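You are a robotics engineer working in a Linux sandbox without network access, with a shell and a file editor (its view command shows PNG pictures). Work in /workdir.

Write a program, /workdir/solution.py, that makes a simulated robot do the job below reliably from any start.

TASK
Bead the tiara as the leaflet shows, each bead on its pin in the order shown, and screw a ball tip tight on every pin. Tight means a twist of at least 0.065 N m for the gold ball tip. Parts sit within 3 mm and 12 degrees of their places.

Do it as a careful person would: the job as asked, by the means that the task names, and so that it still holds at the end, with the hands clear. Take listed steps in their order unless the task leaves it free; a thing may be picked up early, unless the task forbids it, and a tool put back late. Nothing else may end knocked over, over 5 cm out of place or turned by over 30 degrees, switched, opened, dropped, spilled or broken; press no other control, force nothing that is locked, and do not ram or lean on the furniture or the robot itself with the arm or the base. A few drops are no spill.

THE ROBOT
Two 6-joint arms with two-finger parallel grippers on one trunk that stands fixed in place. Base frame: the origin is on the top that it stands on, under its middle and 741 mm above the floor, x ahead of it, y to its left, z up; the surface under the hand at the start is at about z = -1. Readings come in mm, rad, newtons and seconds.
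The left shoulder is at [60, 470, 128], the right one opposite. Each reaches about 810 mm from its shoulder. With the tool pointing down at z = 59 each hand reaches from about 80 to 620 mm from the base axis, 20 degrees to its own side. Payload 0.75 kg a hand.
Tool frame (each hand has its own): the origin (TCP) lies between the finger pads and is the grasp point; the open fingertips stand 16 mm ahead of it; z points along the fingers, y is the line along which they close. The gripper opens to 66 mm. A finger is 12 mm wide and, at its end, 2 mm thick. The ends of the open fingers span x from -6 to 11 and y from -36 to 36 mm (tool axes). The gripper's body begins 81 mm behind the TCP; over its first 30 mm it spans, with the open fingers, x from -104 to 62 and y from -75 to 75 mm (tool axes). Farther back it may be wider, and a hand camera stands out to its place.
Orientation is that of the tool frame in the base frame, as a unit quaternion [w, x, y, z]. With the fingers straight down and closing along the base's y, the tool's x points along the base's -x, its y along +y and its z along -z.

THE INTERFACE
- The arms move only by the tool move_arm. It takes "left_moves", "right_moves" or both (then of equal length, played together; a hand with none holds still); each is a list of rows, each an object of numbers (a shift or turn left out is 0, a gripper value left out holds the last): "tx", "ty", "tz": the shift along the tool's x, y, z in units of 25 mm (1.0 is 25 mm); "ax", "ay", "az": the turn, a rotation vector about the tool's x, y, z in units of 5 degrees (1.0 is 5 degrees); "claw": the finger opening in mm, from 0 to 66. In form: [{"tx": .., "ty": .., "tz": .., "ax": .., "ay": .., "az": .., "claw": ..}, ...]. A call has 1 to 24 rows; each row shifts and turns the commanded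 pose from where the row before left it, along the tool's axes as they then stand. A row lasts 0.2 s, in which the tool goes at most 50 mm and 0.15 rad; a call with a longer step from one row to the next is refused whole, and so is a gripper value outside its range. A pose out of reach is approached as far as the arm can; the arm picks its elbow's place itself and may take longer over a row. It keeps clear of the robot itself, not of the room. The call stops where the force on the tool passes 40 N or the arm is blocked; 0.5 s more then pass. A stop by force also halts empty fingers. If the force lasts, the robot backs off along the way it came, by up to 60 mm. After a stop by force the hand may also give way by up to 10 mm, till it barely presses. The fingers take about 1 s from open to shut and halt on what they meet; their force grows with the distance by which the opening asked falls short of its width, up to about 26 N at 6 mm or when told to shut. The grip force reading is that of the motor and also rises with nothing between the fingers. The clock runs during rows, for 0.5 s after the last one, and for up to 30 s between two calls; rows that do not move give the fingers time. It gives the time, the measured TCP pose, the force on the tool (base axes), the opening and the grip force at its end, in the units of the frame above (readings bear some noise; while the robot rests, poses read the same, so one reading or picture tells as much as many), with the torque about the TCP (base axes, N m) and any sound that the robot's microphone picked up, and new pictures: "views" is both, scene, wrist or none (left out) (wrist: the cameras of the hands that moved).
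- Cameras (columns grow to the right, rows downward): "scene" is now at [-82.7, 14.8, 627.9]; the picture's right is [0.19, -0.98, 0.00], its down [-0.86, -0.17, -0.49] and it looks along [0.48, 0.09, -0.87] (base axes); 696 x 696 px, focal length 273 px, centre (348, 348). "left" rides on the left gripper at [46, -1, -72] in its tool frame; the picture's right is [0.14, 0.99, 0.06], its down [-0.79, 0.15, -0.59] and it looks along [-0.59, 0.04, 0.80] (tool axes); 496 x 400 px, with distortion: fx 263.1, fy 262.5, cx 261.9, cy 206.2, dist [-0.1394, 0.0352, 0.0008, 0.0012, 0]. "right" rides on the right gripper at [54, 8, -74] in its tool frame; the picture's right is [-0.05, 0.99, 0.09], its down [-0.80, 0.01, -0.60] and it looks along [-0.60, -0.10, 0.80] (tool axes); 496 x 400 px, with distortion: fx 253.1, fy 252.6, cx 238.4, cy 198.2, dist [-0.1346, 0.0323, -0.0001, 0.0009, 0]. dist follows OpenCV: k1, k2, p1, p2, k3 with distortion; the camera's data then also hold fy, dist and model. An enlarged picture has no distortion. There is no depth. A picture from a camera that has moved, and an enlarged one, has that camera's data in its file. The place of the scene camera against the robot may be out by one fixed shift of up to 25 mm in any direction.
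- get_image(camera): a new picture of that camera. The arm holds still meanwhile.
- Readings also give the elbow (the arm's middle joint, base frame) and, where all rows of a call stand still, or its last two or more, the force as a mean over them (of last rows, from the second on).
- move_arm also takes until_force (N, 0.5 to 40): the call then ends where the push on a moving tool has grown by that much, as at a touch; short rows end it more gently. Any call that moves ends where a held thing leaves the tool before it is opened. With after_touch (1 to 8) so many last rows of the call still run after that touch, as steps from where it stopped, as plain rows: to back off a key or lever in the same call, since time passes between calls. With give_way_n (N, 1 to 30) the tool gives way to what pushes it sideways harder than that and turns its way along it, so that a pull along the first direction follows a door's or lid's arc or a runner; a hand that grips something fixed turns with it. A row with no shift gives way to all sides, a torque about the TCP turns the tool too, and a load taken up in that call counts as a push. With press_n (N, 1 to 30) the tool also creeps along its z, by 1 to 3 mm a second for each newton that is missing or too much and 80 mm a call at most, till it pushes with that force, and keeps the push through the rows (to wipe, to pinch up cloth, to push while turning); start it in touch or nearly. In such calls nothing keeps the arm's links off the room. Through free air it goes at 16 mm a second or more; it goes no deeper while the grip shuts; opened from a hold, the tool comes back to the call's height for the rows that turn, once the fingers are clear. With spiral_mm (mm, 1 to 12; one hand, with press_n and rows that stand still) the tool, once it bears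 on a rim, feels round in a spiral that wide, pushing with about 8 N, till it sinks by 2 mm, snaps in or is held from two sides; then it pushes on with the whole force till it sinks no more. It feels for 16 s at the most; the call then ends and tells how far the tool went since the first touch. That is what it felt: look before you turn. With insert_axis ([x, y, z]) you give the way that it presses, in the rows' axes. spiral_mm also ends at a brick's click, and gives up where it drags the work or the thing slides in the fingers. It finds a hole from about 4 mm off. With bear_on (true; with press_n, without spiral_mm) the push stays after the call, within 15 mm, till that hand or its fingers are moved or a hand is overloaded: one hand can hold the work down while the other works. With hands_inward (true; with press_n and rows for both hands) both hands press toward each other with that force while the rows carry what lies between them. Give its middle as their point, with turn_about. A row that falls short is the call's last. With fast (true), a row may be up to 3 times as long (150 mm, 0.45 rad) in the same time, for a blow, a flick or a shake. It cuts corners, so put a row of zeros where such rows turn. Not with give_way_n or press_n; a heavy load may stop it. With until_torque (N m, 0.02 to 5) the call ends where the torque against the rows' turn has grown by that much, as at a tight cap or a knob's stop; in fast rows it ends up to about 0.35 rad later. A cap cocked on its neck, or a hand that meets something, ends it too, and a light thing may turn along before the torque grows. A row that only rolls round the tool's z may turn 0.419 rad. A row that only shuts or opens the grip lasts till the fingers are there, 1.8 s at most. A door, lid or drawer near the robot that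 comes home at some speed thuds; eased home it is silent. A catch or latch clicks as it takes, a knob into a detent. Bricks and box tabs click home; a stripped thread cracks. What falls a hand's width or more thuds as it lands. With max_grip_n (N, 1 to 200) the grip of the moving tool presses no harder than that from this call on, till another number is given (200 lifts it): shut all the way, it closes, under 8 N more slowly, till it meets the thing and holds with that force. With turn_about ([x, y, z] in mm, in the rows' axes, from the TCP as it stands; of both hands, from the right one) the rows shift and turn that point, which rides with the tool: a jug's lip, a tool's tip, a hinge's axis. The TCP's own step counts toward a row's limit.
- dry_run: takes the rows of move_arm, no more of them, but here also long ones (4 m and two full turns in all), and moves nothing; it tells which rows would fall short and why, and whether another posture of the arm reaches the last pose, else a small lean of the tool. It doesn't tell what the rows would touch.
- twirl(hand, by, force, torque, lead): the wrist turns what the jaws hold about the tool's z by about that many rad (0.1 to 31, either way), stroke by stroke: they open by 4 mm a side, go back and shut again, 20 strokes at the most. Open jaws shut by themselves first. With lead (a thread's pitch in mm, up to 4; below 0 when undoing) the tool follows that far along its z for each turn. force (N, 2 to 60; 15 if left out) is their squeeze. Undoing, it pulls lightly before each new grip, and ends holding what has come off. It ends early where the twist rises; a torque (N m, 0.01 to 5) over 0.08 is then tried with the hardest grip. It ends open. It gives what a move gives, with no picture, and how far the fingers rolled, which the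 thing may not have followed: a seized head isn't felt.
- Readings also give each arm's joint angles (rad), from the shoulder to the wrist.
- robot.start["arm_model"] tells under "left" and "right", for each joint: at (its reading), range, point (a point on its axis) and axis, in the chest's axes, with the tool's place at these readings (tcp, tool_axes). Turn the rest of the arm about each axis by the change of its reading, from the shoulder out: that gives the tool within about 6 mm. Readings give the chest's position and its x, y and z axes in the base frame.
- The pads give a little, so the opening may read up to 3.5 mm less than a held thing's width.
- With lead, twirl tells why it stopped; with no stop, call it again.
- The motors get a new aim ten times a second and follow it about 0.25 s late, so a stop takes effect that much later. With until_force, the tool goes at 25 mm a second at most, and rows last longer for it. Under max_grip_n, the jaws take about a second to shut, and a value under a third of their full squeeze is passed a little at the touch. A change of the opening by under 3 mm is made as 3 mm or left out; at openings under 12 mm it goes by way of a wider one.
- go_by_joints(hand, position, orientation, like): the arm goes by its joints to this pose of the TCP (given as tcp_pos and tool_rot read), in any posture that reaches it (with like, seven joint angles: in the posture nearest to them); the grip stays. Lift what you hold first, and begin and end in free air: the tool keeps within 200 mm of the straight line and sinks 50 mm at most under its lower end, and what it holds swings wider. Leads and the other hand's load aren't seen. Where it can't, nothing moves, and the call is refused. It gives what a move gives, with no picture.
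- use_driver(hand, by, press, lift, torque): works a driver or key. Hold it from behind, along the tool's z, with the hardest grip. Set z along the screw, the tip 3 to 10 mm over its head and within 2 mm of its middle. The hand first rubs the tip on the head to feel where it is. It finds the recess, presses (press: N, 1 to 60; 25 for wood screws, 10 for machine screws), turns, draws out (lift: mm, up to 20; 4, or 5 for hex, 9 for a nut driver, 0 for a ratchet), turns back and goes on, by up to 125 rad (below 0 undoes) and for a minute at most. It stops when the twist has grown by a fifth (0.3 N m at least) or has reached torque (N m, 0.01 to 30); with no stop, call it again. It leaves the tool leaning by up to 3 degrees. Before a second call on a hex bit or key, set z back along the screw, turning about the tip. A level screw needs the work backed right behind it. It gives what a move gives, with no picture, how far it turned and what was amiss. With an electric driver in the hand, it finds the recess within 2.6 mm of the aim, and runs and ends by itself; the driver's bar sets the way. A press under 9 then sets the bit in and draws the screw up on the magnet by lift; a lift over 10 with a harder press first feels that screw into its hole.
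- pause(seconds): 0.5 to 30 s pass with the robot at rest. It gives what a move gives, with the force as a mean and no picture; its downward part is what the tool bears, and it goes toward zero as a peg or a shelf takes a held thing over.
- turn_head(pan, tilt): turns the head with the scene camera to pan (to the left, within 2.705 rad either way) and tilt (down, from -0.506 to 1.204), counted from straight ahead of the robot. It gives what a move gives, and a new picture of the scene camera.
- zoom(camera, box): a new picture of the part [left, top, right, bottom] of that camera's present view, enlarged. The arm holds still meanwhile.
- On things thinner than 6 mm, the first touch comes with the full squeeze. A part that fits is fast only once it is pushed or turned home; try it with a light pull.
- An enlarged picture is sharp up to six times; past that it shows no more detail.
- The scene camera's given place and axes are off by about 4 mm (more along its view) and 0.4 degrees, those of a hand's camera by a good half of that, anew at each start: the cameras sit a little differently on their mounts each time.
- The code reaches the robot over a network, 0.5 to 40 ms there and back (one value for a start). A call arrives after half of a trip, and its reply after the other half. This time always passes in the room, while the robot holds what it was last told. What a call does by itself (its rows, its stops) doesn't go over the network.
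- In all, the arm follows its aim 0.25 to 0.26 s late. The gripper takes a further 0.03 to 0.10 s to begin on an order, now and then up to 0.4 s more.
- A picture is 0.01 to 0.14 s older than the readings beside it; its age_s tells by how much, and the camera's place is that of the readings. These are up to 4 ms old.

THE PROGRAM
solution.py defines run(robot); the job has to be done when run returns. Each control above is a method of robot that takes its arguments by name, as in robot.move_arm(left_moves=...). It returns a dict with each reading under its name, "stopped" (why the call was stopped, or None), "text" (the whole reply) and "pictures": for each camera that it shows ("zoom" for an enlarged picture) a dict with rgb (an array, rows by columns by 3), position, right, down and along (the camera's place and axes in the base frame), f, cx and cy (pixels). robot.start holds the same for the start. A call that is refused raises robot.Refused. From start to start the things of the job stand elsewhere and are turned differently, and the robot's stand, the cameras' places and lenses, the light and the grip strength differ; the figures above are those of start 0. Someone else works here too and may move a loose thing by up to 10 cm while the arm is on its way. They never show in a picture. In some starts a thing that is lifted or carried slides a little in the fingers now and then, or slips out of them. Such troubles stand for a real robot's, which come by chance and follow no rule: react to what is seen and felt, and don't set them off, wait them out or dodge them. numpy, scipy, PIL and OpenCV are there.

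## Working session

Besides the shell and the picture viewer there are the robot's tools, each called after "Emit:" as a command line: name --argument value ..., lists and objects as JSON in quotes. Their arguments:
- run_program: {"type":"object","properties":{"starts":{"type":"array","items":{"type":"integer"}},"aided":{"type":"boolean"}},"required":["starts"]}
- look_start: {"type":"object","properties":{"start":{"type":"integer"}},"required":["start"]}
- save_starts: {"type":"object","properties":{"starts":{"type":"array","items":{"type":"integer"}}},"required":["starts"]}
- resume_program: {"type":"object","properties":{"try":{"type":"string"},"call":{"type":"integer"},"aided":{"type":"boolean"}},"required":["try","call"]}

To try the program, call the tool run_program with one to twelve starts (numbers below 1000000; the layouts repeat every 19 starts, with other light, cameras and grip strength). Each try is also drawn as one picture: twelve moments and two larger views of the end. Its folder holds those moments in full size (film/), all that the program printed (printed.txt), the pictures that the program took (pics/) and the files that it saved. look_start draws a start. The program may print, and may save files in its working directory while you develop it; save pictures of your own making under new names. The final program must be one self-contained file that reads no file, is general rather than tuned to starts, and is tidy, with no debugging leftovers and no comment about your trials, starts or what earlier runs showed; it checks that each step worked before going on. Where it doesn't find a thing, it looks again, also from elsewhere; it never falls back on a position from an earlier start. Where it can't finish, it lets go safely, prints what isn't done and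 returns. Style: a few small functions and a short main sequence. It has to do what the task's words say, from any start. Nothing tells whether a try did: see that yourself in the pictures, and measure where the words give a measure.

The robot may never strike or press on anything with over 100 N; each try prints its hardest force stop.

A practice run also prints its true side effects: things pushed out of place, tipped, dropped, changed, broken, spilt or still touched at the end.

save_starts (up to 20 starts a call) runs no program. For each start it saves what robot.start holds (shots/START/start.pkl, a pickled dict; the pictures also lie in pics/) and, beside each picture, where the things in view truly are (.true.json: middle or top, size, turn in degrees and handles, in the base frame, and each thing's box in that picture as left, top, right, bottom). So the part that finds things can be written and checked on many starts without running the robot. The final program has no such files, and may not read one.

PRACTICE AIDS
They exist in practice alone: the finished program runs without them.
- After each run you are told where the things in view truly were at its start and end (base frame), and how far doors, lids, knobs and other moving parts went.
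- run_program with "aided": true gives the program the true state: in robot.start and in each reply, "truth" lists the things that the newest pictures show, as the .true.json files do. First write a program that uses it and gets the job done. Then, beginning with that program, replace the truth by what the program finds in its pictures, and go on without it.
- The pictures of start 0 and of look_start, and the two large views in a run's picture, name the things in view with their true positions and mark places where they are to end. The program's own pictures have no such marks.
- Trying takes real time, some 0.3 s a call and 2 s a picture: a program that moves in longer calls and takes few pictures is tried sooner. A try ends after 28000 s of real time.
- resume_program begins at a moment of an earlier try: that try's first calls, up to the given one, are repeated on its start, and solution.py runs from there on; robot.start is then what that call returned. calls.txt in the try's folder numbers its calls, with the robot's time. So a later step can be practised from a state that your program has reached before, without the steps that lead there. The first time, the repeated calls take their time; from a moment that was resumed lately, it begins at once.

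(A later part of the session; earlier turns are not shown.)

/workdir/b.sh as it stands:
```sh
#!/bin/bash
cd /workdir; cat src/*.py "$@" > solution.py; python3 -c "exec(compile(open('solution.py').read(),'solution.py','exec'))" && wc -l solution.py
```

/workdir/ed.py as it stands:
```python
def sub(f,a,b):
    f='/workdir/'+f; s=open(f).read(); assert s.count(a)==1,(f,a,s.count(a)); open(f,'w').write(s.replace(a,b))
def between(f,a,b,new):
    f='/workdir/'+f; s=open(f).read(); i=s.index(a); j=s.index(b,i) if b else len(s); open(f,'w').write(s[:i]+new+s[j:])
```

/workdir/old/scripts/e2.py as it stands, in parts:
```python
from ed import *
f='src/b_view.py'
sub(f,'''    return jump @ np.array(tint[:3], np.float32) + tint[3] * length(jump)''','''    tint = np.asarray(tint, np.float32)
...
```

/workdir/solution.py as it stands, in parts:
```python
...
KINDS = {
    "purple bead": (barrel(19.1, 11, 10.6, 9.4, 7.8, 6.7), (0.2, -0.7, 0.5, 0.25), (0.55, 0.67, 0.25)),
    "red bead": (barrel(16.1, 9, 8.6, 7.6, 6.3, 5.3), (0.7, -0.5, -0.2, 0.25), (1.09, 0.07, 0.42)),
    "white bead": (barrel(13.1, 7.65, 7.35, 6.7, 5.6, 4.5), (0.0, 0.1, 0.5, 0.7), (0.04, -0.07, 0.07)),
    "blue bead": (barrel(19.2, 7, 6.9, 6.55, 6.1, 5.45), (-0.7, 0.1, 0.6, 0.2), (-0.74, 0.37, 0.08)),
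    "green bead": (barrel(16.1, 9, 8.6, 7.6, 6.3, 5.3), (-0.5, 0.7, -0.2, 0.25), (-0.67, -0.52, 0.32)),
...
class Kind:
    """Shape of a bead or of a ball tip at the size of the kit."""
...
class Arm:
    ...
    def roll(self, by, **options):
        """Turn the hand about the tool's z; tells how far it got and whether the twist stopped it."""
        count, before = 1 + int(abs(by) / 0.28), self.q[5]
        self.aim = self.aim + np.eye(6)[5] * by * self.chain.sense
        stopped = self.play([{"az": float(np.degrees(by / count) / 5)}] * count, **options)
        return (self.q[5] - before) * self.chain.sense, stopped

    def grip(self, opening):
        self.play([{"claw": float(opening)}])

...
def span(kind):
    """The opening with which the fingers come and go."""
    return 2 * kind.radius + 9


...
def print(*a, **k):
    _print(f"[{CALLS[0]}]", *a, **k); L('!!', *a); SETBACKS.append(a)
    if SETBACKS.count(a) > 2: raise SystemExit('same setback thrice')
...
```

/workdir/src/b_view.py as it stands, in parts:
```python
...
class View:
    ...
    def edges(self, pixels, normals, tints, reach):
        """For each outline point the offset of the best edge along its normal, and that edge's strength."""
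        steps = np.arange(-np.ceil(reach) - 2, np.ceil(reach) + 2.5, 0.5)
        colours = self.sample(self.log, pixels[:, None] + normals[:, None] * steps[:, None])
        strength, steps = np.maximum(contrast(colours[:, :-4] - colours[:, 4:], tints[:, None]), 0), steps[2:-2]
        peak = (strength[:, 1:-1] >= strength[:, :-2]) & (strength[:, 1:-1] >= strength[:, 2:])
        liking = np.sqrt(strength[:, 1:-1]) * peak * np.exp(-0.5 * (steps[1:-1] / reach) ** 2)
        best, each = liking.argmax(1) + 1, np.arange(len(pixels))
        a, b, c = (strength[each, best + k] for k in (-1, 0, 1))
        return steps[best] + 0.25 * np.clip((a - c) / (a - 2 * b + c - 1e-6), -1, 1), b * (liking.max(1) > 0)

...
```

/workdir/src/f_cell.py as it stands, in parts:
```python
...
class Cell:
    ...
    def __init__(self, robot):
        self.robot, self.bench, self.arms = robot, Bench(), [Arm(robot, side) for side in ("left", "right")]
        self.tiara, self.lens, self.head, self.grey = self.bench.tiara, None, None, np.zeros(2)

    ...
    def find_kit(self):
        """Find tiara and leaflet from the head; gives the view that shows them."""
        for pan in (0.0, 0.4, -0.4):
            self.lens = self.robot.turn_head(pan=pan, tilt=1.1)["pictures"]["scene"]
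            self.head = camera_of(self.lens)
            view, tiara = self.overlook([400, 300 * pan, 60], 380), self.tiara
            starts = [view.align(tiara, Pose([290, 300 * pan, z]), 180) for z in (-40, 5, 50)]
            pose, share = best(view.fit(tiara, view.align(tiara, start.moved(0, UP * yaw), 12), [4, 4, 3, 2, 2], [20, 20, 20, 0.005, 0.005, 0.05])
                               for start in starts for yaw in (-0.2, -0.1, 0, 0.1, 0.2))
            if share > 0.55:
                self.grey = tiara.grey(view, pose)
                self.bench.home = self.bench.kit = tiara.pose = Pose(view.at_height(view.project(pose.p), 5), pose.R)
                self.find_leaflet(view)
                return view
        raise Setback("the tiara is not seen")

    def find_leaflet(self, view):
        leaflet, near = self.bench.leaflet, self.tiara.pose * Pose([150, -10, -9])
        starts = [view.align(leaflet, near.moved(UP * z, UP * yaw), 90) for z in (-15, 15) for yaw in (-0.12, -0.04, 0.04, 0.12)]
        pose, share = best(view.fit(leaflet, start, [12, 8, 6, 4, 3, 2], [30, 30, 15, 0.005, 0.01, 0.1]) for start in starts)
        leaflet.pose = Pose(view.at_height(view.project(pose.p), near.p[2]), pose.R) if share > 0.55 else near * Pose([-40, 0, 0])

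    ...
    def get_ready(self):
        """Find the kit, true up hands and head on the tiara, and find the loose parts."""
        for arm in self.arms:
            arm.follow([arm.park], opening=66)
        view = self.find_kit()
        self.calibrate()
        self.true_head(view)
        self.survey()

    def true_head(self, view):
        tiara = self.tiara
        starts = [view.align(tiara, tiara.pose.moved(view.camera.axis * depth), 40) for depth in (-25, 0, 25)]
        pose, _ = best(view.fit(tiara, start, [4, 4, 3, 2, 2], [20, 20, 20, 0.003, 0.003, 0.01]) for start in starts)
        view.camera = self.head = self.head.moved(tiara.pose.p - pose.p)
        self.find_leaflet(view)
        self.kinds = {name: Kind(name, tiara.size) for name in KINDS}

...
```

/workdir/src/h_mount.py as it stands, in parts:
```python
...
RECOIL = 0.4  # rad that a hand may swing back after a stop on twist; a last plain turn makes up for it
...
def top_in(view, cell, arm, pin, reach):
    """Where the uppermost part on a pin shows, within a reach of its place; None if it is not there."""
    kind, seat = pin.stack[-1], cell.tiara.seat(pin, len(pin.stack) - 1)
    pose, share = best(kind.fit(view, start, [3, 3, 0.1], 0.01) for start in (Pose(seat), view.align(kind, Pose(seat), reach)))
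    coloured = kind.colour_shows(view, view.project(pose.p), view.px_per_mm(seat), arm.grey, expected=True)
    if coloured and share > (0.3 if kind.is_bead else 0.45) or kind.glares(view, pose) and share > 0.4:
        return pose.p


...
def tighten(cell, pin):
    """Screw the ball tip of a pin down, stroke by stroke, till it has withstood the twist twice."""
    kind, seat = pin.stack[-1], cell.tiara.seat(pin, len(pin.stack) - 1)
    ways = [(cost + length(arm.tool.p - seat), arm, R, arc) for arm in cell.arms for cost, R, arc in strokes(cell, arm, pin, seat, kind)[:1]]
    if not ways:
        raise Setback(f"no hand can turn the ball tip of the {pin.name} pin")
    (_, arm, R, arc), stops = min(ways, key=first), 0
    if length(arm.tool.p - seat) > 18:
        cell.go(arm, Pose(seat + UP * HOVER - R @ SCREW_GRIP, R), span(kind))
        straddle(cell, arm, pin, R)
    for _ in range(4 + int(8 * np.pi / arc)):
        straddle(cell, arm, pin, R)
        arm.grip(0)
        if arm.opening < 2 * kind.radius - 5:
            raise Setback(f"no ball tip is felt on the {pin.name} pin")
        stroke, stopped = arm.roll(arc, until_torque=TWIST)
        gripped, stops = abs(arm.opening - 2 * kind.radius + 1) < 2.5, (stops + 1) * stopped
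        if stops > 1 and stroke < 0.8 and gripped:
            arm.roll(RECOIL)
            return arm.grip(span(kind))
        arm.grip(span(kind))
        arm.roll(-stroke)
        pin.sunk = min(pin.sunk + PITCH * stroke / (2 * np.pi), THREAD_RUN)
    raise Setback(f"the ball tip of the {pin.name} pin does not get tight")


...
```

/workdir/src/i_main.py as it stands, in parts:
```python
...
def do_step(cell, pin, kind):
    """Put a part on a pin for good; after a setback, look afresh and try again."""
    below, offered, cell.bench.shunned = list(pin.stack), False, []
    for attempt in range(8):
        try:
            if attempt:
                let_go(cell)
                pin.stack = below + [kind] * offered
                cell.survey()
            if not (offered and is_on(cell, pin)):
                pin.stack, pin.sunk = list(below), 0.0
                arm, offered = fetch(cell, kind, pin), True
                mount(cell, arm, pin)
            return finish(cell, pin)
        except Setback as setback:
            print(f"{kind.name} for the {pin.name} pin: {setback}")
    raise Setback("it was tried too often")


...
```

View /workdir/pics/a.png

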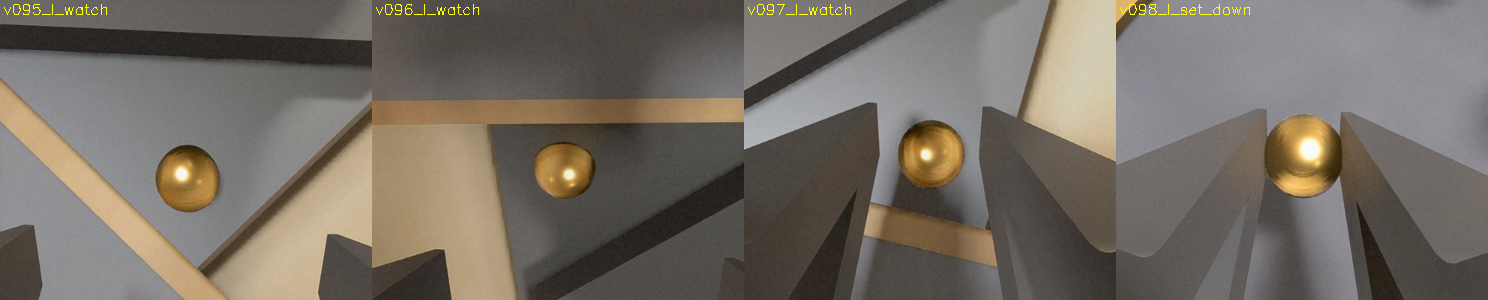

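```bash
cd /workdir && python3 - <<'EOF'
from ed import *
sub('src/h_mount.py',"(0.3 if kind.is_bead else 0.45)","(0.3 if kind.is_bead else 0.38)")
sub('src/i_main.py','''        except Setback as setback:
            print(f"{kind.name} for''','''        except (Setback, cell.robot.Refused) as setback:
            print(f"{kind.name} for''')
sub('src/f_cell.py','''    def find_leaflet(self, view):
''','''    def find_leaflet(self, view):
        """Find the leaflet so as to keep clear of it; if it is not seen, all the space behind the board is avoided."""
''')
sub('src/f_cell.py','''    def true_head(self, view):
''','''    def true_head(self, view):
        """Shift the head's camera till it sees the tiara where the hands do."""
''')
sub('src/f_cell.py','''        self.find_leaflet(view)
        self.kinds = {name: Kind(name, tiara.size) for name in KINDS}
''','''        self.find_leaflet(view)
''')
sub('src/f_cell.py','''        self.true_head(view)
''','''        self.true_head(view)
        self.kinds = {name: Kind(name, self.tiara.size) for name in KINDS}
''')
sub('src/f_cell.py','''self.head, self.grey = self.bench.tiara, None, None, np.zeros(2)''','''self.head, self.grey, self.kinds = self.bench.tiara, None, None, np.zeros(2), {}''')
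sub('src/b_view.py','''        best, each = liking.argmax(1) + 1, np.arange(len(pixels))
        a, b, c = (strength[each, best + k] for k in (-1, 0, 1))
        return steps[best] +''','''        top, each = liking.argmax(1) + 1, np.arange(len(pixels))
        a, b, c = (strength[each, top + k] for k in (-1, 0, 1))
        return steps[top] +''')
sub('src/h_mount.py','''        if stops > 1 and stroke < 0.8 and gripped:
            arm.roll(RECOIL)
            return arm.grip(span(kind))
        arm.grip(span(kind))
''','''        if stops > 1 and stroke < 0.8 and gripped:
            arm.roll(RECOIL)
            arm.grip(span(kind))
            return
        arm.grip(span(kind))
''')
EOF
./b.sh; python3 -m pyflakes solution.py 2>&1 | head; awk 'length>140' solution.py | wc -l; awk 'length>155' solution.py | wc -l; grep -n "open(\|pickle\|truth\|import" solution.py; grep -n "#" solution.py | cut -c1-170; cp solution.py old/final1.py
```

```text
1498 solution.py
python3.13: No module named pyflakes
18
1
2:from itertools import product
4:import cv2
5:import numpy as np
6:from scipy.optimize import least_squares
7:from scipy.spatial.transform import Rotation
704:    def is_open(self, point):
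954:                if self.bench.is_open(place):
26:# ---------------------------------------------------------------- geometry (mm, rad)
97:# ---------------------------------------------------------------- pictures
231:# ---------------------------------------------------------------- shapes of the things
234:THREAD_START = 2.8  # how far a pin's end goes into a ball tip before the thread takes
235:THREAD_RUN = 2.0  # how much farther it goes till the tip is tight
245:# For each kind of part: its profile about its middle, the tint of its edge, and its looks (red and blue against green, shine).
490:# ---------------------------------------------------------------- the arms
492:SIX = [0, 1, 3, 4, 5, 6]  # which of the seven readings belong to real joints
669:# ---------------------------------------------------------------- the bench and ways through it
790:# ---------------------------------------------------------------- finding things and getting the arms true
980:# ---------------------------------------------------------------- picking up and setting down
983:LEANS = {0: 8, 8: 10, 16: 13, None: 30}  # the cost of setting a part down at each lean (degrees), or just as it lay
1188:# ---------------------------------------------------------------- threading and screwing
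1190:TWIST = 0.085  # N m
1191:RECOIL = 0.4  # rad that a hand may swing back after a stop on twist; a last plain turn makes up for it
1193:POOR_SIGHT = (-90, -25, 25, 90), (45, 0, 0, 12)  # tilts of the tool, and the cost of the view that each gives of a pin
1434:# ---------------------------------------------------------------- the job
```

Emit:
run_program --starts '[1900,1901,1902,1903,1904,1905,1906,1907,1908,1909]'

```text
start 1900: the program ran to its end; ended at 1298 s after 818 calls; force stops 0; side effects: none; picture: runs/047_start1900/film.png
truly, at the start (base frame, mm): large purple bead middle [419.0, -142.0, 20.0], turned -102.0 degrees; white bead middle [57.0, 62.0, 6.0], turned 97.0 degrees; red bead middle [259.0, -203.0, 18.0], turned -107.0 degrees; long blue bead middle [401.0, 284.0, 17.0], turned -77.0 degrees; red bead middle [230.0, 42.0, 18.0], turned -126.0 degrees; white bead middle [327.0, 133.0, 17.0], turned -171.0 degrees; red bead middle [298.0, -212.0, 18.0], turned -147.0 degrees; white bead middle [205.0, 304.0, 17.0], turned -139.0 degrees; long blue bead middle [207.0, -106.0, 5.0], turned -49.0 degrees; long blue bead middle [182.0, 106.0, 6.0], turned -7.0 degrees; gold ball tip middle [303.0, -175.0, 18.0], turned -179.0 degrees; gold ball tip middle [466.0, -72.0, 18.0], turned 76.0 degrees; gold ball tip middle [417.0, -26.0, 18.0], turned -106.0 degrees; gold ball tip middle [463.0, -128.0, 18.0], turned 53.0 degrees; gold ball tip middle [432.0, 249.0, 18.0], turned -116.0 degrees; tiara band middle [342.0, 43.0, 56.0], turned -84.0 degrees
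truly, at the end (base frame, mm): large purple bead middle [290.0, 43.0, 39.0], turned -20.0 degrees; white bead middle [289.0, 43.0, 55.0], turned -35.0 degrees; red bead middle [289.0, 43.0, 70.0], turned -54.0 degrees; long blue bead middle [329.0, 108.0, 39.0], turned 25.0 degrees; red bead middle [299.0, 82.0, 37.0], turned -89.0 degrees; white bead middle [303.0, 5.0, 52.0], turned -161.0 degrees; red bead middle [303.0, 5.0, 37.0], turned -12.0 degrees; white bead middle [299.0, 83.0, 52.0], turned 173.0 degrees; long blue bead middle [289.0, 43.0, 87.0], turned 170.0 degrees; gold ball tip middle [289.0, 43.0, 105.0], turned 113.0 degrees; gold ball tip middle [335.0, -19.0, 56.0], turned 90.0 degrees; gold ball tip middle [329.0, 109.0, 56.0], turned 78.0 degrees; gold ball tip middle [302.0, 5.0, 66.0], turned 14.0 degrees; gold ball tip middle [299.0, 82.0, 66.0], turned 173.0 degrees; green bead middle [234.0, 273.0, 18.0], turned -84.0 degrees; yellow bead middle [341.0, -195.0, 17.0], turned -84.0 degrees
The tiara is finished.

start 1901: the program ran to its end; ended at 1415 s after 902 calls; force stops 0; side effects: none; picture: runs/047_start1901/film.png
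truly, at the start (base frame, mm): large purple bead middle [165.0, -76.0, 0.0], turned 35.0 degrees; white bead middle [201.0, 278.0, 8.0], turned 62.0 degrees; red bead middle [339.0, -224.0, -1.0], turned 33.0 degrees; long blue bead middle [336.0, 237.0, 8.0], turned 61.0 degrees; red bead middle [174.0, 24.0, -1.0], turned 167.0 degrees; white bead middle [361.0, 179.0, 8.0], turned 135.0 degrees; red bead middle [373.0, -147.0, 9.0], turned 104.0 degrees; white bead middle [264.0, 381.0, -3.0], turned -177.0 degrees; long blue bead middle [191.0, 216.0, 8.0], turned -5.0 degrees; long blue bead middle [220.0, -70.0, 8.0], turned -90.0 degrees; gold ball tip middle [247.0, 236.0, 9.0], turned -25.0 degrees; gold ball tip middle [190.0, -215.0, -3.0], turned -40.0 degrees; gold ball tip middle [148.0, 207.0, -2.0], turned 13.0 degrees; gold ball tip middle [426.0, 33.0, -2.0], turned 114.0 degrees; gold ball tip middle [224.0, 73.0, 9.0], turned -95.0 degrees; yellow bead middle [302.0, -126.0, 8.0], turned -84.0 degrees
truly, at the end (base frame, mm): large purple bead middle [248.0, 101.0, 29.0], turned 112.0 degrees; white bead middle [248.0, 102.0, 44.0], turned 72.0 degrees; red bead middle [261.0, 65.0, 27.0], turned 91.0 degrees; long blue bead middle [285.0, 164.0, 29.0], turned -81.0 degrees; red bead middle [257.0, 138.0, 27.0], turned -124.0 degrees; white bead middle [262.0, 65.0, 41.0], turned -5.0 degrees; red bead middle [248.0, 100.0, 58.0], turned 63.0 degrees; white bead middle [257.0, 138.0, 41.0], turned -15.0 degrees; long blue bead middle [248.0, 101.0, 75.0], turned -78.0 degrees; long blue bead middle [293.0, 43.0, 29.0], turned 46.0 degrees; gold ball tip middle [257.0, 138.0, 55.0], turned -136.0 degrees; gold ball tip middle [248.0,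 101.0, 91.0], turned 157.0 degrees; gold ball tip middle [285.0, 164.0, 45.0], turned 3.0 degrees; gold ball tip middle [262.0, 65.0, 55.0], turned 144.0 degrees; gold ball tip middle [293.0, 43.0, 45.0], turned -89.0 degrees; green bead middle [194.0, 319.0, 9.0], turned -84.0 degrees
ball tip for the right outer pin: the ball tip is not seen on the right outer pin
The tiara is finished.

start 1902: the program ran to its end; ended at 1295 s after 774 calls; force stops 0; side effects: none; picture: runs/047_start1902/film.png
truly, at the start (base frame, mm): large purple bead middle [62.0, -97.0, 9.0], turned -174.0 degrees; white bead middle [27.0, 117.0, 6.0], turned -127.0 degrees; red bead middle [72.0, -165.0, 8.0], turned 4.0 degrees; long blue bead middle [147.0, -4.0, 18.0], turned -27.0 degrees; red bead middle [247.0, 85.0, 19.0], turned 115.0 degrees; white bead middle [349.0, 230.0, 17.0], turned 153.0 degrees; red bead middle [159.0, -296.0, 8.0], turned 158.0 degrees; white bead middle [266.0, 314.0, 6.0], turned 136.0 degrees; long blue bead middle [353.0, 148.0, 18.0], turned 43.0 degrees; long blue bead middle [218.0, -156.0, 18.0], turned 1.0 degrees; gold ball tip middle [185.0, -111.0, 18.0], turned 33.0 degrees; gold ball tip middle [89.0, 23.0, 7.0], turned -13.0 degrees; gold ball tip middle [298.0, 171.0, 18.0], turned 84.0 degrees; gold ball tip middle [341.0, -107.0, 6.0], turned 97.0 degrees; gold ball tip middle [195.0, 254.0, 18.0], turned -68.0 degrees; tiara band middle [230.0, -10.0, 57.0], turned -96.0 degrees
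truly, at the end (base frame, mm): large purple bead middle [178.0, 0.0, 39.0], turned 89.0 degrees; white bead middle [184.0, -40.0, 52.0], turned -147.0 degrees; red bead middle [178.0, -1.0, 70.0], turned -136.0 degrees; long blue bead middle [178.0, -1.0, 87.0], turned -79.0 degrees; red bead middle [196.0, 35.0, 38.0], turned 94.0 degrees; white bead middle [178.0, -1.0, 55.0], turned 82.0 degrees; red bead middle [183.0, -41.0, 38.0], turned 168.0 degrees; white bead middle [195.0, 36.0, 52.0], turned 100.0 degrees; long blue bead middle [230.0, 55.0, 39.0], turned 22.0 degrees; long blue bead middle [209.0, -70.0, 39.0], turned -44.0 degrees; gold ball tip middle [183.0, -40.0, 67.0], turned -89.0 degrees; gold ball tip middle [178.0, -1.0, 105.0], turned 156.0 degrees; gold ball tip middle [230.0, 55.0, 56.0], turned -60.0 degrees; gold ball tip middle [210.0, -70.0, 56.0], turned 147.0 degrees; gold ball tip middle [195.0, 35.0, 67.0], turned 145.0 degrees; green bead middle [171.0, 235.0, 19.0], turned -96.0 degrees
The tiara is finished.

start 1903: the program ran to its end; ended at 1272 s after 810 calls; force stops 0; side effects: none; picture: runs/047_start1903/film.png
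truly, at the start (base frame, mm): large purple bead middle [109.0, -334.0, 10.0], turned 14.0 degrees; white bead middle [317.0, -268.0, 18.0], turned 68.0 degrees; red bead middle [260.0, 246.0, 20.0], turned 150.0 degrees; long blue bead middle [78.0, 129.0, 7.0], turned -127.0 degrees; red bead middle [69.0, -159.0, 8.0], turned -1.0 degrees; white bead middle [345.0, -127.0, 18.0], turned 99.0 degrees; red bead middle [291.0, 238.0, 20.0], turned -155.0 degrees; white bead middle [242.0, -245.0, 18.0], turned -111.0 degrees; long blue bead middle [128.0, -164.0, 18.0], turned 131.0 degrees; long blue bead middle [199.0, 257.0, 18.0], turned 11.0 degrees; gold ball tip middle [189.0, 82.0, 19.0], turned 53.0 degrees; gold ball tip middle [102.0, -221.0, 19.0], turned 138.0 degrees; gold ball tip middle [338.0, 203.0, 19.0], turned 50.0 degrees; gold ball tip middle [73.0, -269.0, 8.0], turned -80.0 degrees; gold ball tip middle [246.0, 202.0, 19.0], turned 164.0 degrees; yellow bead middle [208.0, -267.0, 18.0], turned -93.0 degrees
truly, at the end (base frame, mm): large purple bead middle [189.0, -12.0, 41.0], turned 29.0 degrees; white bead middle [206.0, 25.0, 55.0], turned 110.0 degrees; red bead middle [206.0, 26.0, 39.0], turned 13.0 degrees; long blue bead middle [189.0, -12.0, 91.0], turned 37.0 degrees; red bead middle [197.0, -54.0, 39.0], turned -59.0 degrees; white bead middle [189.0, -12.0, 58.0], turned 133.0 degrees; red bead middle [189.0, -12.0, 73.0], turned -175.0 degrees; long blue bead middle [242.0, 48.0, 41.0], turned -14.0 degrees; gold ball tip middle [190.0, -12.0, 109.0], turned -48.0 degrees; gold ball tip middle [226.0, -83.0, 59.0], turned 39.0 degrees; gold ball tip middle [206.0, 26.0, 69.0], turned 174.0 degrees; gold ball tip middle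 [197.0, -54.0, 69.0], turned 165.0 degrees; gold ball tip middle [242.0, 48.0, 59.0], turned 127.0 degrees; green bead middle [172.0, 231.0, 20.0], turned -94.0 degrees; yellow bead middle [205.0, -265.0, 18.0], turned -93.0 degrees; tiara band middle [243.0, -19.0, 59.0], turned -97.0 degrees
ball tip for the left inner pin: the ball tip is not where it was seen
The tiara is finished.

start 1904: the program ran to its end; ended at 2918 s after 1472 calls; force stops 0; side effects: none; picture: runs/047_start1904/film.png
truly, at the start (base frame, mm): large purple bead middle [434.0, 167.0, 14.0], turned 123.0 degrees; white bead middle [183.0, -7.0, 0.0], turned -31.0 degrees; red bead middle [313.0, 135.0, 13.0], turned 75.0 degrees; long blue bead middle [330.0, -131.0, 12.0], turned -7.0 degrees; red bead middle [457.0, 289.0, 13.0], turned -55.0 degrees; white bead middle [269.0, 208.0, 11.0], turned 142.0 degrees; red bead middle [372.0, 282.0, 13.0], turned -157.0 degrees; white bead middle [447.0, 68.0, 11.0], turned -60.0 degrees; long blue bead middle [292.0, -246.0, 12.0], turned -171.0 degrees; long blue bead middle [197.0, 36.0, 0.0], turned 106.0 degrees; gold ball tip middle [207.0, -190.0, 12.0], turned -37.0 degrees; gold ball tip middle [231.0, 41.0, 12.0], turned 116.0 degrees; gold ball tip middle [210.0, 237.0, 1.0], turned -29.0 degrees; gold ball tip middle [328.0, 179.0, 12.0], turned -158.0 degrees; gold ball tip middle [245.0, 0.0, 12.0], turned -106.0 degrees; tiara band middle [343.0, 25.0, 51.0], turned -97.0 degrees
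truly, at the end (base frame, mm): large purple bead middle [290.0, 34.0, 34.0], turned 46.0 degrees; white bead middle [309.0, 71.0, 47.0], turned 28.0 degrees; red bead middle [296.0, -7.0, 32.0], turned 175.0 degrees; long blue bead middle [291.0, 34.0, 83.0], turned -162.0 degrees; red bead middle [291.0, 34.0, 65.0], turned -109.0 degrees; white bead middle [290.0, 34.0, 50.0], turned -157.0 degrees; red bead middle [309.0, 71.0, 32.0], turned 64.0 degrees; white bead middle [296.0, -7.0, 47.0], turned -140.0 degrees; long blue bead middle [324.0, -37.0, 34.0], turned -11.0 degrees; long blue bead middle [344.0, 91.0, 34.0], turned -17.0 degrees; gold ball tip middle [296.0, -6.0, 62.0], turned 85.0 degrees; gold ball tip middle [290.0, 34.0, 100.0], turned 166.0 degrees; gold ball tip middle [343.0, 91.0, 51.0], turned 178.0 degrees; gold ball tip middle [308.0, 71.0, 62.0], turned -37.0 degrees; gold ball tip middle [323.0, -37.0, 51.0], turned -149.0 degrees; green bead middle [285.0, 275.0, 13.0], turned -97.0 degrees
white bead for the left inner pin: no white bead is found
white bead for the left inner pin: no white bead is found
ball tip for the centre pin: the left arm was stopped in row 2 (left hand): the held thing left the tool; the commanded pose is now the measured one
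The tiara is finished.

start 1905: the program ran to its end; ended at 1400 s after 905 calls; force stops 0; side effects: none; picture: runs/047_start1905/film.png
truly, at the start (base frame, mm): large purple bead middle [352.0, -242.0, 16.0], turned -153.0 degrees; white bead middle [170.0, 36.0, 1.0], turned -155.0 degrees; red bead middle [281.0, -195.0, 15.0], turned -60.0 degrees; long blue bead middle [211.0, -92.0, 13.0], turned 152.0 degrees; red bead middle [326.0, 313.0, 15.0], turned -124.0 degrees; white bead middle [203.0, -18.0, 13.0], turned 77.0 degrees; red bead middle [142.0, 145.0, 3.0], turned 24.0 degrees; white bead middle [371.0, 298.0, 13.0], turned 49.0 degrees; long blue bead middle [341.0, -82.0, 13.0], turned -126.0 degrees; long blue bead middle [375.0, 241.0, 13.0], turned 135.0 degrees; gold ball tip middle [237.0, 211.0, 14.0], turned -129.0 degrees; gold ball tip middle [425.0, -216.0, 14.0], turned -105.0 degrees; gold ball tip middle [188.0, -54.0, 2.0], turned -78.0 degrees; gold ball tip middle [181.0, 141.0, 14.0], turned -27.0 degrees; gold ball tip middle [267.0, -62.0, 14.0], turned 150.0 degrees; tiara band middle [327.0, 49.0, 55.0], turned -83.0 degrees
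truly, at the end (base frame, mm): large purple bead middle [268.0, 46.0, 36.0], turned 167.0 degrees; white bead middle [268.0, 46.0, 54.0], turned -68.0 degrees; red bead middle [285.0, 6.0, 35.0], turned -1.0 degrees; long blue bead middle [268.0, 46.0, 88.0], turned -146.0 degrees; red bead middle [279.0, 87.0, 35.0], turned 173.0 degrees; white bead middle [285.0, 6.0, 50.0], turned 116.0 degrees; red bead middle [269.0, 46.0, 69.0], turned 126.0 degrees; white bead middle [279.0, 87.0, 50.0], turned -30.0 degrees; long blue bead middle [319.0, -19.0, 36.0], turned -25.0 degrees; long blue bead middle [310.0, 116.0, 36.0], turned 44.0 degrees; gold ball tip middle [279.0, 87.0, 66.0], turned -107.0 degrees; gold ball tip middle [284.0, 6.0, 66.0], turned 97.0 degrees; gold ball tip middle [269.0, 46.0, 106.0], turned 31.0 degrees; gold ball tip middle [310.0, 116.0, 55.0], turned 49.0 degrees; gold ball tip middle [319.0, -19.0, 55.0], turned -13.0 degrees; green bead middle [206.0, 288.0, 15.0], turned -83.0 degrees
blue bead for the centre pin: the blue bead is not seen on the centre pin
blue bead for the centre pin: the blue bead does not go onto the centre pin
ball tip for the right outer pin: the ball tip is not where it was seen
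The tiara is finished.

start 1906: the program ran to its end; ended at 1327 s after 837 calls; force stops 0; side effects: none; picture: runs/047_start1906/film.png
truly, at the start (base frame, mm): large purple bead middle [163.0, 71.0, 4.0], turned -83.0 degrees; white bead middle [434.0, 203.0, 12.0], turned -115.0 degrees; red bead middle [176.0, -134.0, 2.0], turned -147.0 degrees; long blue bead middle [317.0, 255.0, 12.0], turned -157.0 degrees; red bead middle [205.0, -238.0, 13.0], turned 2.0 degrees; white bead middle [315.0, 85.0, 12.0], turned -177.0 degrees; red bead middle [200.0, 269.0, 13.0], turned 94.0 degrees; white bead middle [415.0, 28.0, 12.0], turned 68.0 degrees; long blue bead middle [438.0, -56.0, 12.0], turned 148.0 degrees; long blue bead middle [220.0, -92.0, 12.0], turned 163.0 degrees; gold ball tip middle [297.0, 132.0, 13.0], turned -1.0 degrees; gold ball tip middle [380.0, -249.0, 13.0], turned 156.0 degrees; gold ball tip middle [365.0, 88.0, 13.0], turned 10.0 degrees; gold ball tip middle [253.0, -301.0, 13.0], turned -137.0 degrees; gold ball tip middle [196.0, 9.0, 13.0], turned 73.0 degrees; tiara band middle [325.0, -11.0, 52.0], turned -90.0 degrees
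truly, at the end (base frame, mm): large purple bead middle [269.0, -7.0, 34.0], turned -148.0 degrees; white bead middle [284.0, 31.0, 48.0], turned -74.0 degrees; red bead middle [269.0, -7.0, 66.0], turned 118.0 degrees; long blue bead middle [318.0, 55.0, 34.0], turned 59.0 degrees; red bead middle [279.0, -48.0, 33.0], turned 6.0 degrees; white bead middle [269.0, -7.0, 51.0], turned 178.0 degrees; red bead middle [284.0, 32.0, 33.0], turned 16.0 degrees; white bead middle [280.0, -48.0, 48.0], turned 156.0 degrees; long blue bead middle [269.0, -7.0, 84.0], turned 154.0 degrees; gold ball tip middle [317.0, 55.0, 52.0], turned 11.0 degrees; gold ball tip middle [309.0, -76.0, 52.0], turned 137.0 degrees; gold ball tip middle [284.0, 31.0, 63.0], turned -131.0 degrees; gold ball tip middle [279.0, -48.0, 63.0], turned 4.0 degrees; gold ball tip middle [269.0, -7.0, 102.0], turned 124.0 degrees; green bead middle [238.0, 233.0, 13.0], turned -90.0 degrees; yellow bead middle [299.0, -256.0, 12.0], turned -90.0 degrees
ball tip for the right inner pin: a pose is out of the right arm's reach
The tiara is finished.

start 1907: the program ran to its end; ended at 7041 s after 2839 calls; force stops 0; side effects: none; picture: runs/047_start1907/film.png
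truly, at the start (base frame, mm): large purple bead middle [182.0, 174.0, 10.0], turned -50.0 degrees; white bead middle [304.0, 219.0, 7.0], turned 25.0 degrees; red bead middle [86.0, 156.0, -2.0], turned 174.0 degrees; long blue bead middle [123.0, -19.0, 7.0], turned -68.0 degrees; red bead middle [305.0, -222.0, 8.0], turned 36.0 degrees; white bead middle [16.0, 97.0, -3.0], turned 42.0 degrees; red bead middle [81.0, -124.0, -2.0], turned -100.0 degrees; white bead middle [321.0, 272.0, 7.0], turned 10.0 degrees; long blue bead middle [335.0, 134.0, -3.0], turned 68.0 degrees; long blue bead middle [285.0, 245.0, 7.0], turned -31.0 degrees; gold ball tip middle [322.0, -90.0, 8.0], turned -22.0 degrees; gold ball tip middle [169.0, -262.0, -2.0], turned -89.0 degrees; gold ball tip middle [181.0, -74.0, 8.0], turned 30.0 degrees; gold ball tip middle [254.0, -243.0, -2.0], turned 115.0 degrees; gold ball tip middle [288.0, 178.0, 8.0], turned 75.0 degrees; tiara leaflet middle [465.0, 18.0, 123.0], turned -86.0 degrees
truly, at the end (base frame, mm): large purple bead middle [174.0, 31.0, 27.0], turned -67.0 degrees; white bead middle [186.0, -4.0, 40.0], turned -83.0 degrees; red bead middle [184.0, 67.0, 26.0], turned -110.0 degrees; long blue bead middle [216.0, -26.0, 27.0], turned 87.0 degrees; red bead middle [186.0, -4.0, 26.0], turned 68.0 degrees; white bead middle [16.0, 97.0, -3.0], turned 42.0 degrees; red bead middle [81.0, -124.0, -2.0], turned -100.0 degrees; white bead middle [174.0, 31.0, 42.0], turned 10.0 degrees; long blue bead middle [335.0, 134.0, -3.0], turned 68.0 degrees; long blue bead middle [212.0, 91.0, 27.0], turned 96.0 degrees; gold ball tip middle [322.0, -90.0, 8.0], turned -22.0 degrees; gold ball tip middle [169.0, -262.0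, -2.0], turned -89.0 degrees; gold ball tip middle [181.0, -74.0, 8.0], turned 30.0 degrees; gold ball tip middle [254.0, -243.0, -2.0], turned 115.0 degrees; gold ball tip middle [288.0, 178.0, 8.0], turned 75.0 degrees; green bead middle [140.0, 251.0, 8.0], turned -89.0 degrees
white bead for the left inner pin: no white bead is found
white bead for the left inner pin: no white bead is found
white bead for the left inner pin: no white bead is found
white bead for the left inner pin: no white bead is found
white bead for the left inner pin: no white bead is found
white bead for the left inner pin: no white bead is found
white bead for the left inner pin: no white bead is found
white bead for the left inner pin: no white bead is found
Stopped: it was tried too often
Not done: white bead on the left inner pin, red bead on the centre pin, blue bead on the centre pin, ball tip on the left inner pin, ball tip on the right inner pin, ball tip on the right outer pin, ball tip on the left outer pin, ball tip on the centre pin

start 1908: the program ran to its end; ended at 1266 s after 828 calls; force stops 0; side effects: none; picture: runs/047_start1908/film.png
truly, at the start (base frame, mm): large purple bead middle [404.0, 148.0, 18.0], turned -79.0 degrees; white bead middle [265.0, 270.0, 15.0], turned -173.0 degrees; red bead middle [386.0, 266.0, 17.0], turned -151.0 degrees; long blue bead middle [230.0, -3.0, 16.0], turned -139.0 degrees; red bead middle [363.0, 166.0, 17.0], turned 159.0 degrees; white bead middle [186.0, 286.0, 15.0], turned 15.0 degrees; red bead middle [212.0, -169.0, 17.0], turned 157.0 degrees; white bead middle [389.0, -220.0, 15.0], turned -42.0 degrees; long blue bead middle [203.0, 80.0, 16.0], turned 135.0 degrees; long blue bead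 middle [156.0, -104.0, 4.0], turned 8.0 degrees; gold ball tip middle [236.0, -105.0, 16.0], turned -169.0 degrees; gold ball tip middle [410.0, -189.0, 16.0], turned -135.0 degrees; gold ball tip middle [186.0, -36.0, 16.0], turned 90.0 degrees; gold ball tip middle [403.0, 92.0, 16.0], turned -174.0 degrees; gold ball tip middle [366.0, 221.0, 16.0], turned -49.0 degrees; tiara band middle [305.0, 33.0, 54.0], turned -90.0 degrees
truly, at the end (base frame, mm): large purple bead middle [249.0, 31.0, 37.0], turned -124.0 degrees; white bead middle [249.0, 30.0, 53.0], turned 125.0 degrees; red bead middle [263.0, 67.0, 35.0], turned 54.0 degrees; long blue bead middle [249.0, 30.0, 84.0], turned 127.0 degrees; red bead middle [249.0, 30.0, 67.0], turned 49.0 degrees; red bead middle [258.0, -8.0, 35.0], turned -163.0 degrees; white bead middle [257.0, -7.0, 50.0], turned -4.0 degrees; gold ball tip middle [286.0, -34.0, 54.0], turned 95.0 degrees; gold ball tip middle [257.0, -8.0, 64.0], turned 142.0 degrees; gold ball tip middle [248.0, 31.0, 102.0], turned 114.0 degrees; gold ball tip middle [295.0, 91.0, 54.0], turned 76.0 degrees; gold ball tip middle [262.0, 68.0, 64.0], turned 52.0 degrees; green bead middle [220.0, 261.0, 17.0], turned -91.0 degrees; yellow bead middle [275.0, -206.0, 15.0], turned -91.0 degrees; tiara band middle [299.0, 27.0, 54.0], turned -94.0 degrees; tiara bead board middle [292.0, 27.0, 10.0], turned -91.0 degrees
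The tiara is finished.

start 1909: the program ran to its end; ended at 1320 s after 836 calls; force stops 0; side effects: none; picture: runs/047_start1909/film.png
truly, at the start (base frame, mm): large purple bead middle [158.0, -33.0, 15.0], turned 158.0 degrees; white bead middle [342.0, 71.0, 12.0], turned -37.0 degrees; red bead middle [344.0, -186.0, 13.0], turned -175.0 degrees; long blue bead middle [144.0, -167.0, 12.0], turned 173.0 degrees; red bead middle [275.0, 46.0, 13.0], turned -91.0 degrees; white bead middle [365.0, -122.0, 12.0], turned 41.0 degrees; red bead middle [273.0, -321.0, 13.0], turned -84.0 degrees; white bead middle [308.0, 37.0, 12.0], turned -63.0 degrees; long blue bead middle [336.0, -307.0, 12.0], turned 124.0 degrees; long blue bead middle [395.0, 81.0, 12.0], turned -154.0 degrees; gold ball tip middle [280.0, -163.0, 13.0], turned 28.0 degrees; gold ball tip middle [298.0, -261.0, 13.0], turned -137.0 degrees; gold ball tip middle [197.0, -37.0, 13.0], turned 10.0 degrees; gold ball tip middle [319.0, 88.0, 13.0], turned -127.0 degrees; gold ball tip middle [136.0, 143.0, 2.0], turned -62.0 degrees; tiara band middle [278.0, -67.0, 52.0], turned -93.0 degrees
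truly, at the end (base frame, mm): large purple bead middle [224.0, -63.0, 34.0], turned -127.0 degrees; white bead middle [240.0, -24.0, 48.0], turned -135.0 degrees; red bead middle [224.0, -63.0, 66.0], turned -102.0 degrees; long blue bead middle [224.0, -63.0, 84.0], turned 98.0 degrees; red bead middle [240.0, -25.0, 33.0], turned 177.0 degrees; white bead middle [233.0, -103.0, 48.0], turned -41.0 degrees; red bead middle [234.0, -103.0, 33.0], turned 51.0 degrees; white bead middle [224.0, -63.0, 51.0], turned -40.0 degrees; long blue bead middle [263.0, -130.0, 34.0], turned 147.0 degrees; long blue bead middle [273.0, -1.0, 34.0], turned 1.0 degrees; gold ball tip middle [263.0, -131.0, 52.0], turned -96.0 degrees; gold ball tip middle [234.0, -103.0, 62.0], turned 96.0 degrees; gold ball tip middle [225.0, -63.0, 101.0], turned 28.0 degrees; gold ball tip middle [273.0, -1.0, 52.0], turned -157.0 degrees; gold ball tip middle [239.0, -25.0, 62.0], turned 12.0 degrees; yellow bead middle [240.0, -306.0, 12.0], turned -93.0 degrees
The tiara is finished.
```

```bash
cd /workdir && ls && wc -l src/*.py solution.py && diff solution.py old/final1.py && echo same; ls runs | tail -15; ls runs/047_start1907 runs/047_start1907/pics | head -80
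```

```text
aim.pkl
aim.py
al.py
b.sh
cal.py
col.py
data.py
dbg.py
dev.py
e3.py
e4.py
e4head.py
e5.py
ed.py
en.py
eye.py
lg.sh
log.py
mont.py
old
pe.py
pics
pt.py
pv.py
pz.py
rd.py
res.sh
rp.py
rp2.pkl
rp2.py
runs
s1.txt
s2.txt
shots
sim.py
sim2.py
sim3.py
solution.py
src
st.py
start0
sv.py
t1.py
t2.py
truths.txt
tw.py
ty.py
    94 src/a_geom.py
   134 src/b_view.py
   259 src/c_things.py
   179 src/d_arm.py
   121 src/e_bench.py
   190 src/f_cell.py
   208 src/g_pick.py
   246 src/h_mount.py
    67 src/i_main.py
  1498 solution.py
  2996 total
same
046_start83
046_start85
046_start87
046_start89
046_start92
047_start1900
047_start1901
047_start1902
047_start1903
047_start1904
047_start1905
047_start1906
047_start1907
047_start1908
047_start1909
runs/047_start1907:
calls.txt
film
film.png
pics
printed.txt
solution.py

runs/047_start1907/pics:
000_left.json
000_left.png
000_right.json
000_right.png
000_scene.json
000_scene.png
004_scene.json
004_scene.png
005_zoom.json
005_zoom.png
006_zoom.json
006_zoom.png
009_zoom.json
009_zoom.png
012_zoom.json
012_zoom.png
015_zoom.json
015_zoom.png
019_zoom.json
019_zoom.png
022_zoom.json
022_zoom.png
026_zoom.json
026_zoom.png
029_zoom.json
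029_zoom.png
033_zoom.json
033_zoom.png
036_zoom.json
036_zoom.png
040_zoom.json
040_zoom.png
041_zoom.json
041_zoom.png
045_zoom.json
045_zoom.png
048_zoom.json
048_zoom.png
051_zoom.json
051_zoom.png
055_zoom.json
055_zoom.png
057_zoom.json
057_zoom.png
061_zoom.json
061_zoom.png
065_zoom.json
065_zoom.png
069_zoom.json
069_zoom.png
072_zoom.json
072_zoom.png
073_zoom.json
073_zoom.png
074_zoom.json
074_zoom.png
075_zoom.json
075_zoom.png
076_zoom.json
076_zoom.png
077_zoom.json
077_zoom.png
078_zoom.json
078_zoom.png
080_zoom.json
080_zoom.png
083_zoom.json
083_zoom.png
085_zoom.json
085_zoom.png
092_zoom.json
```

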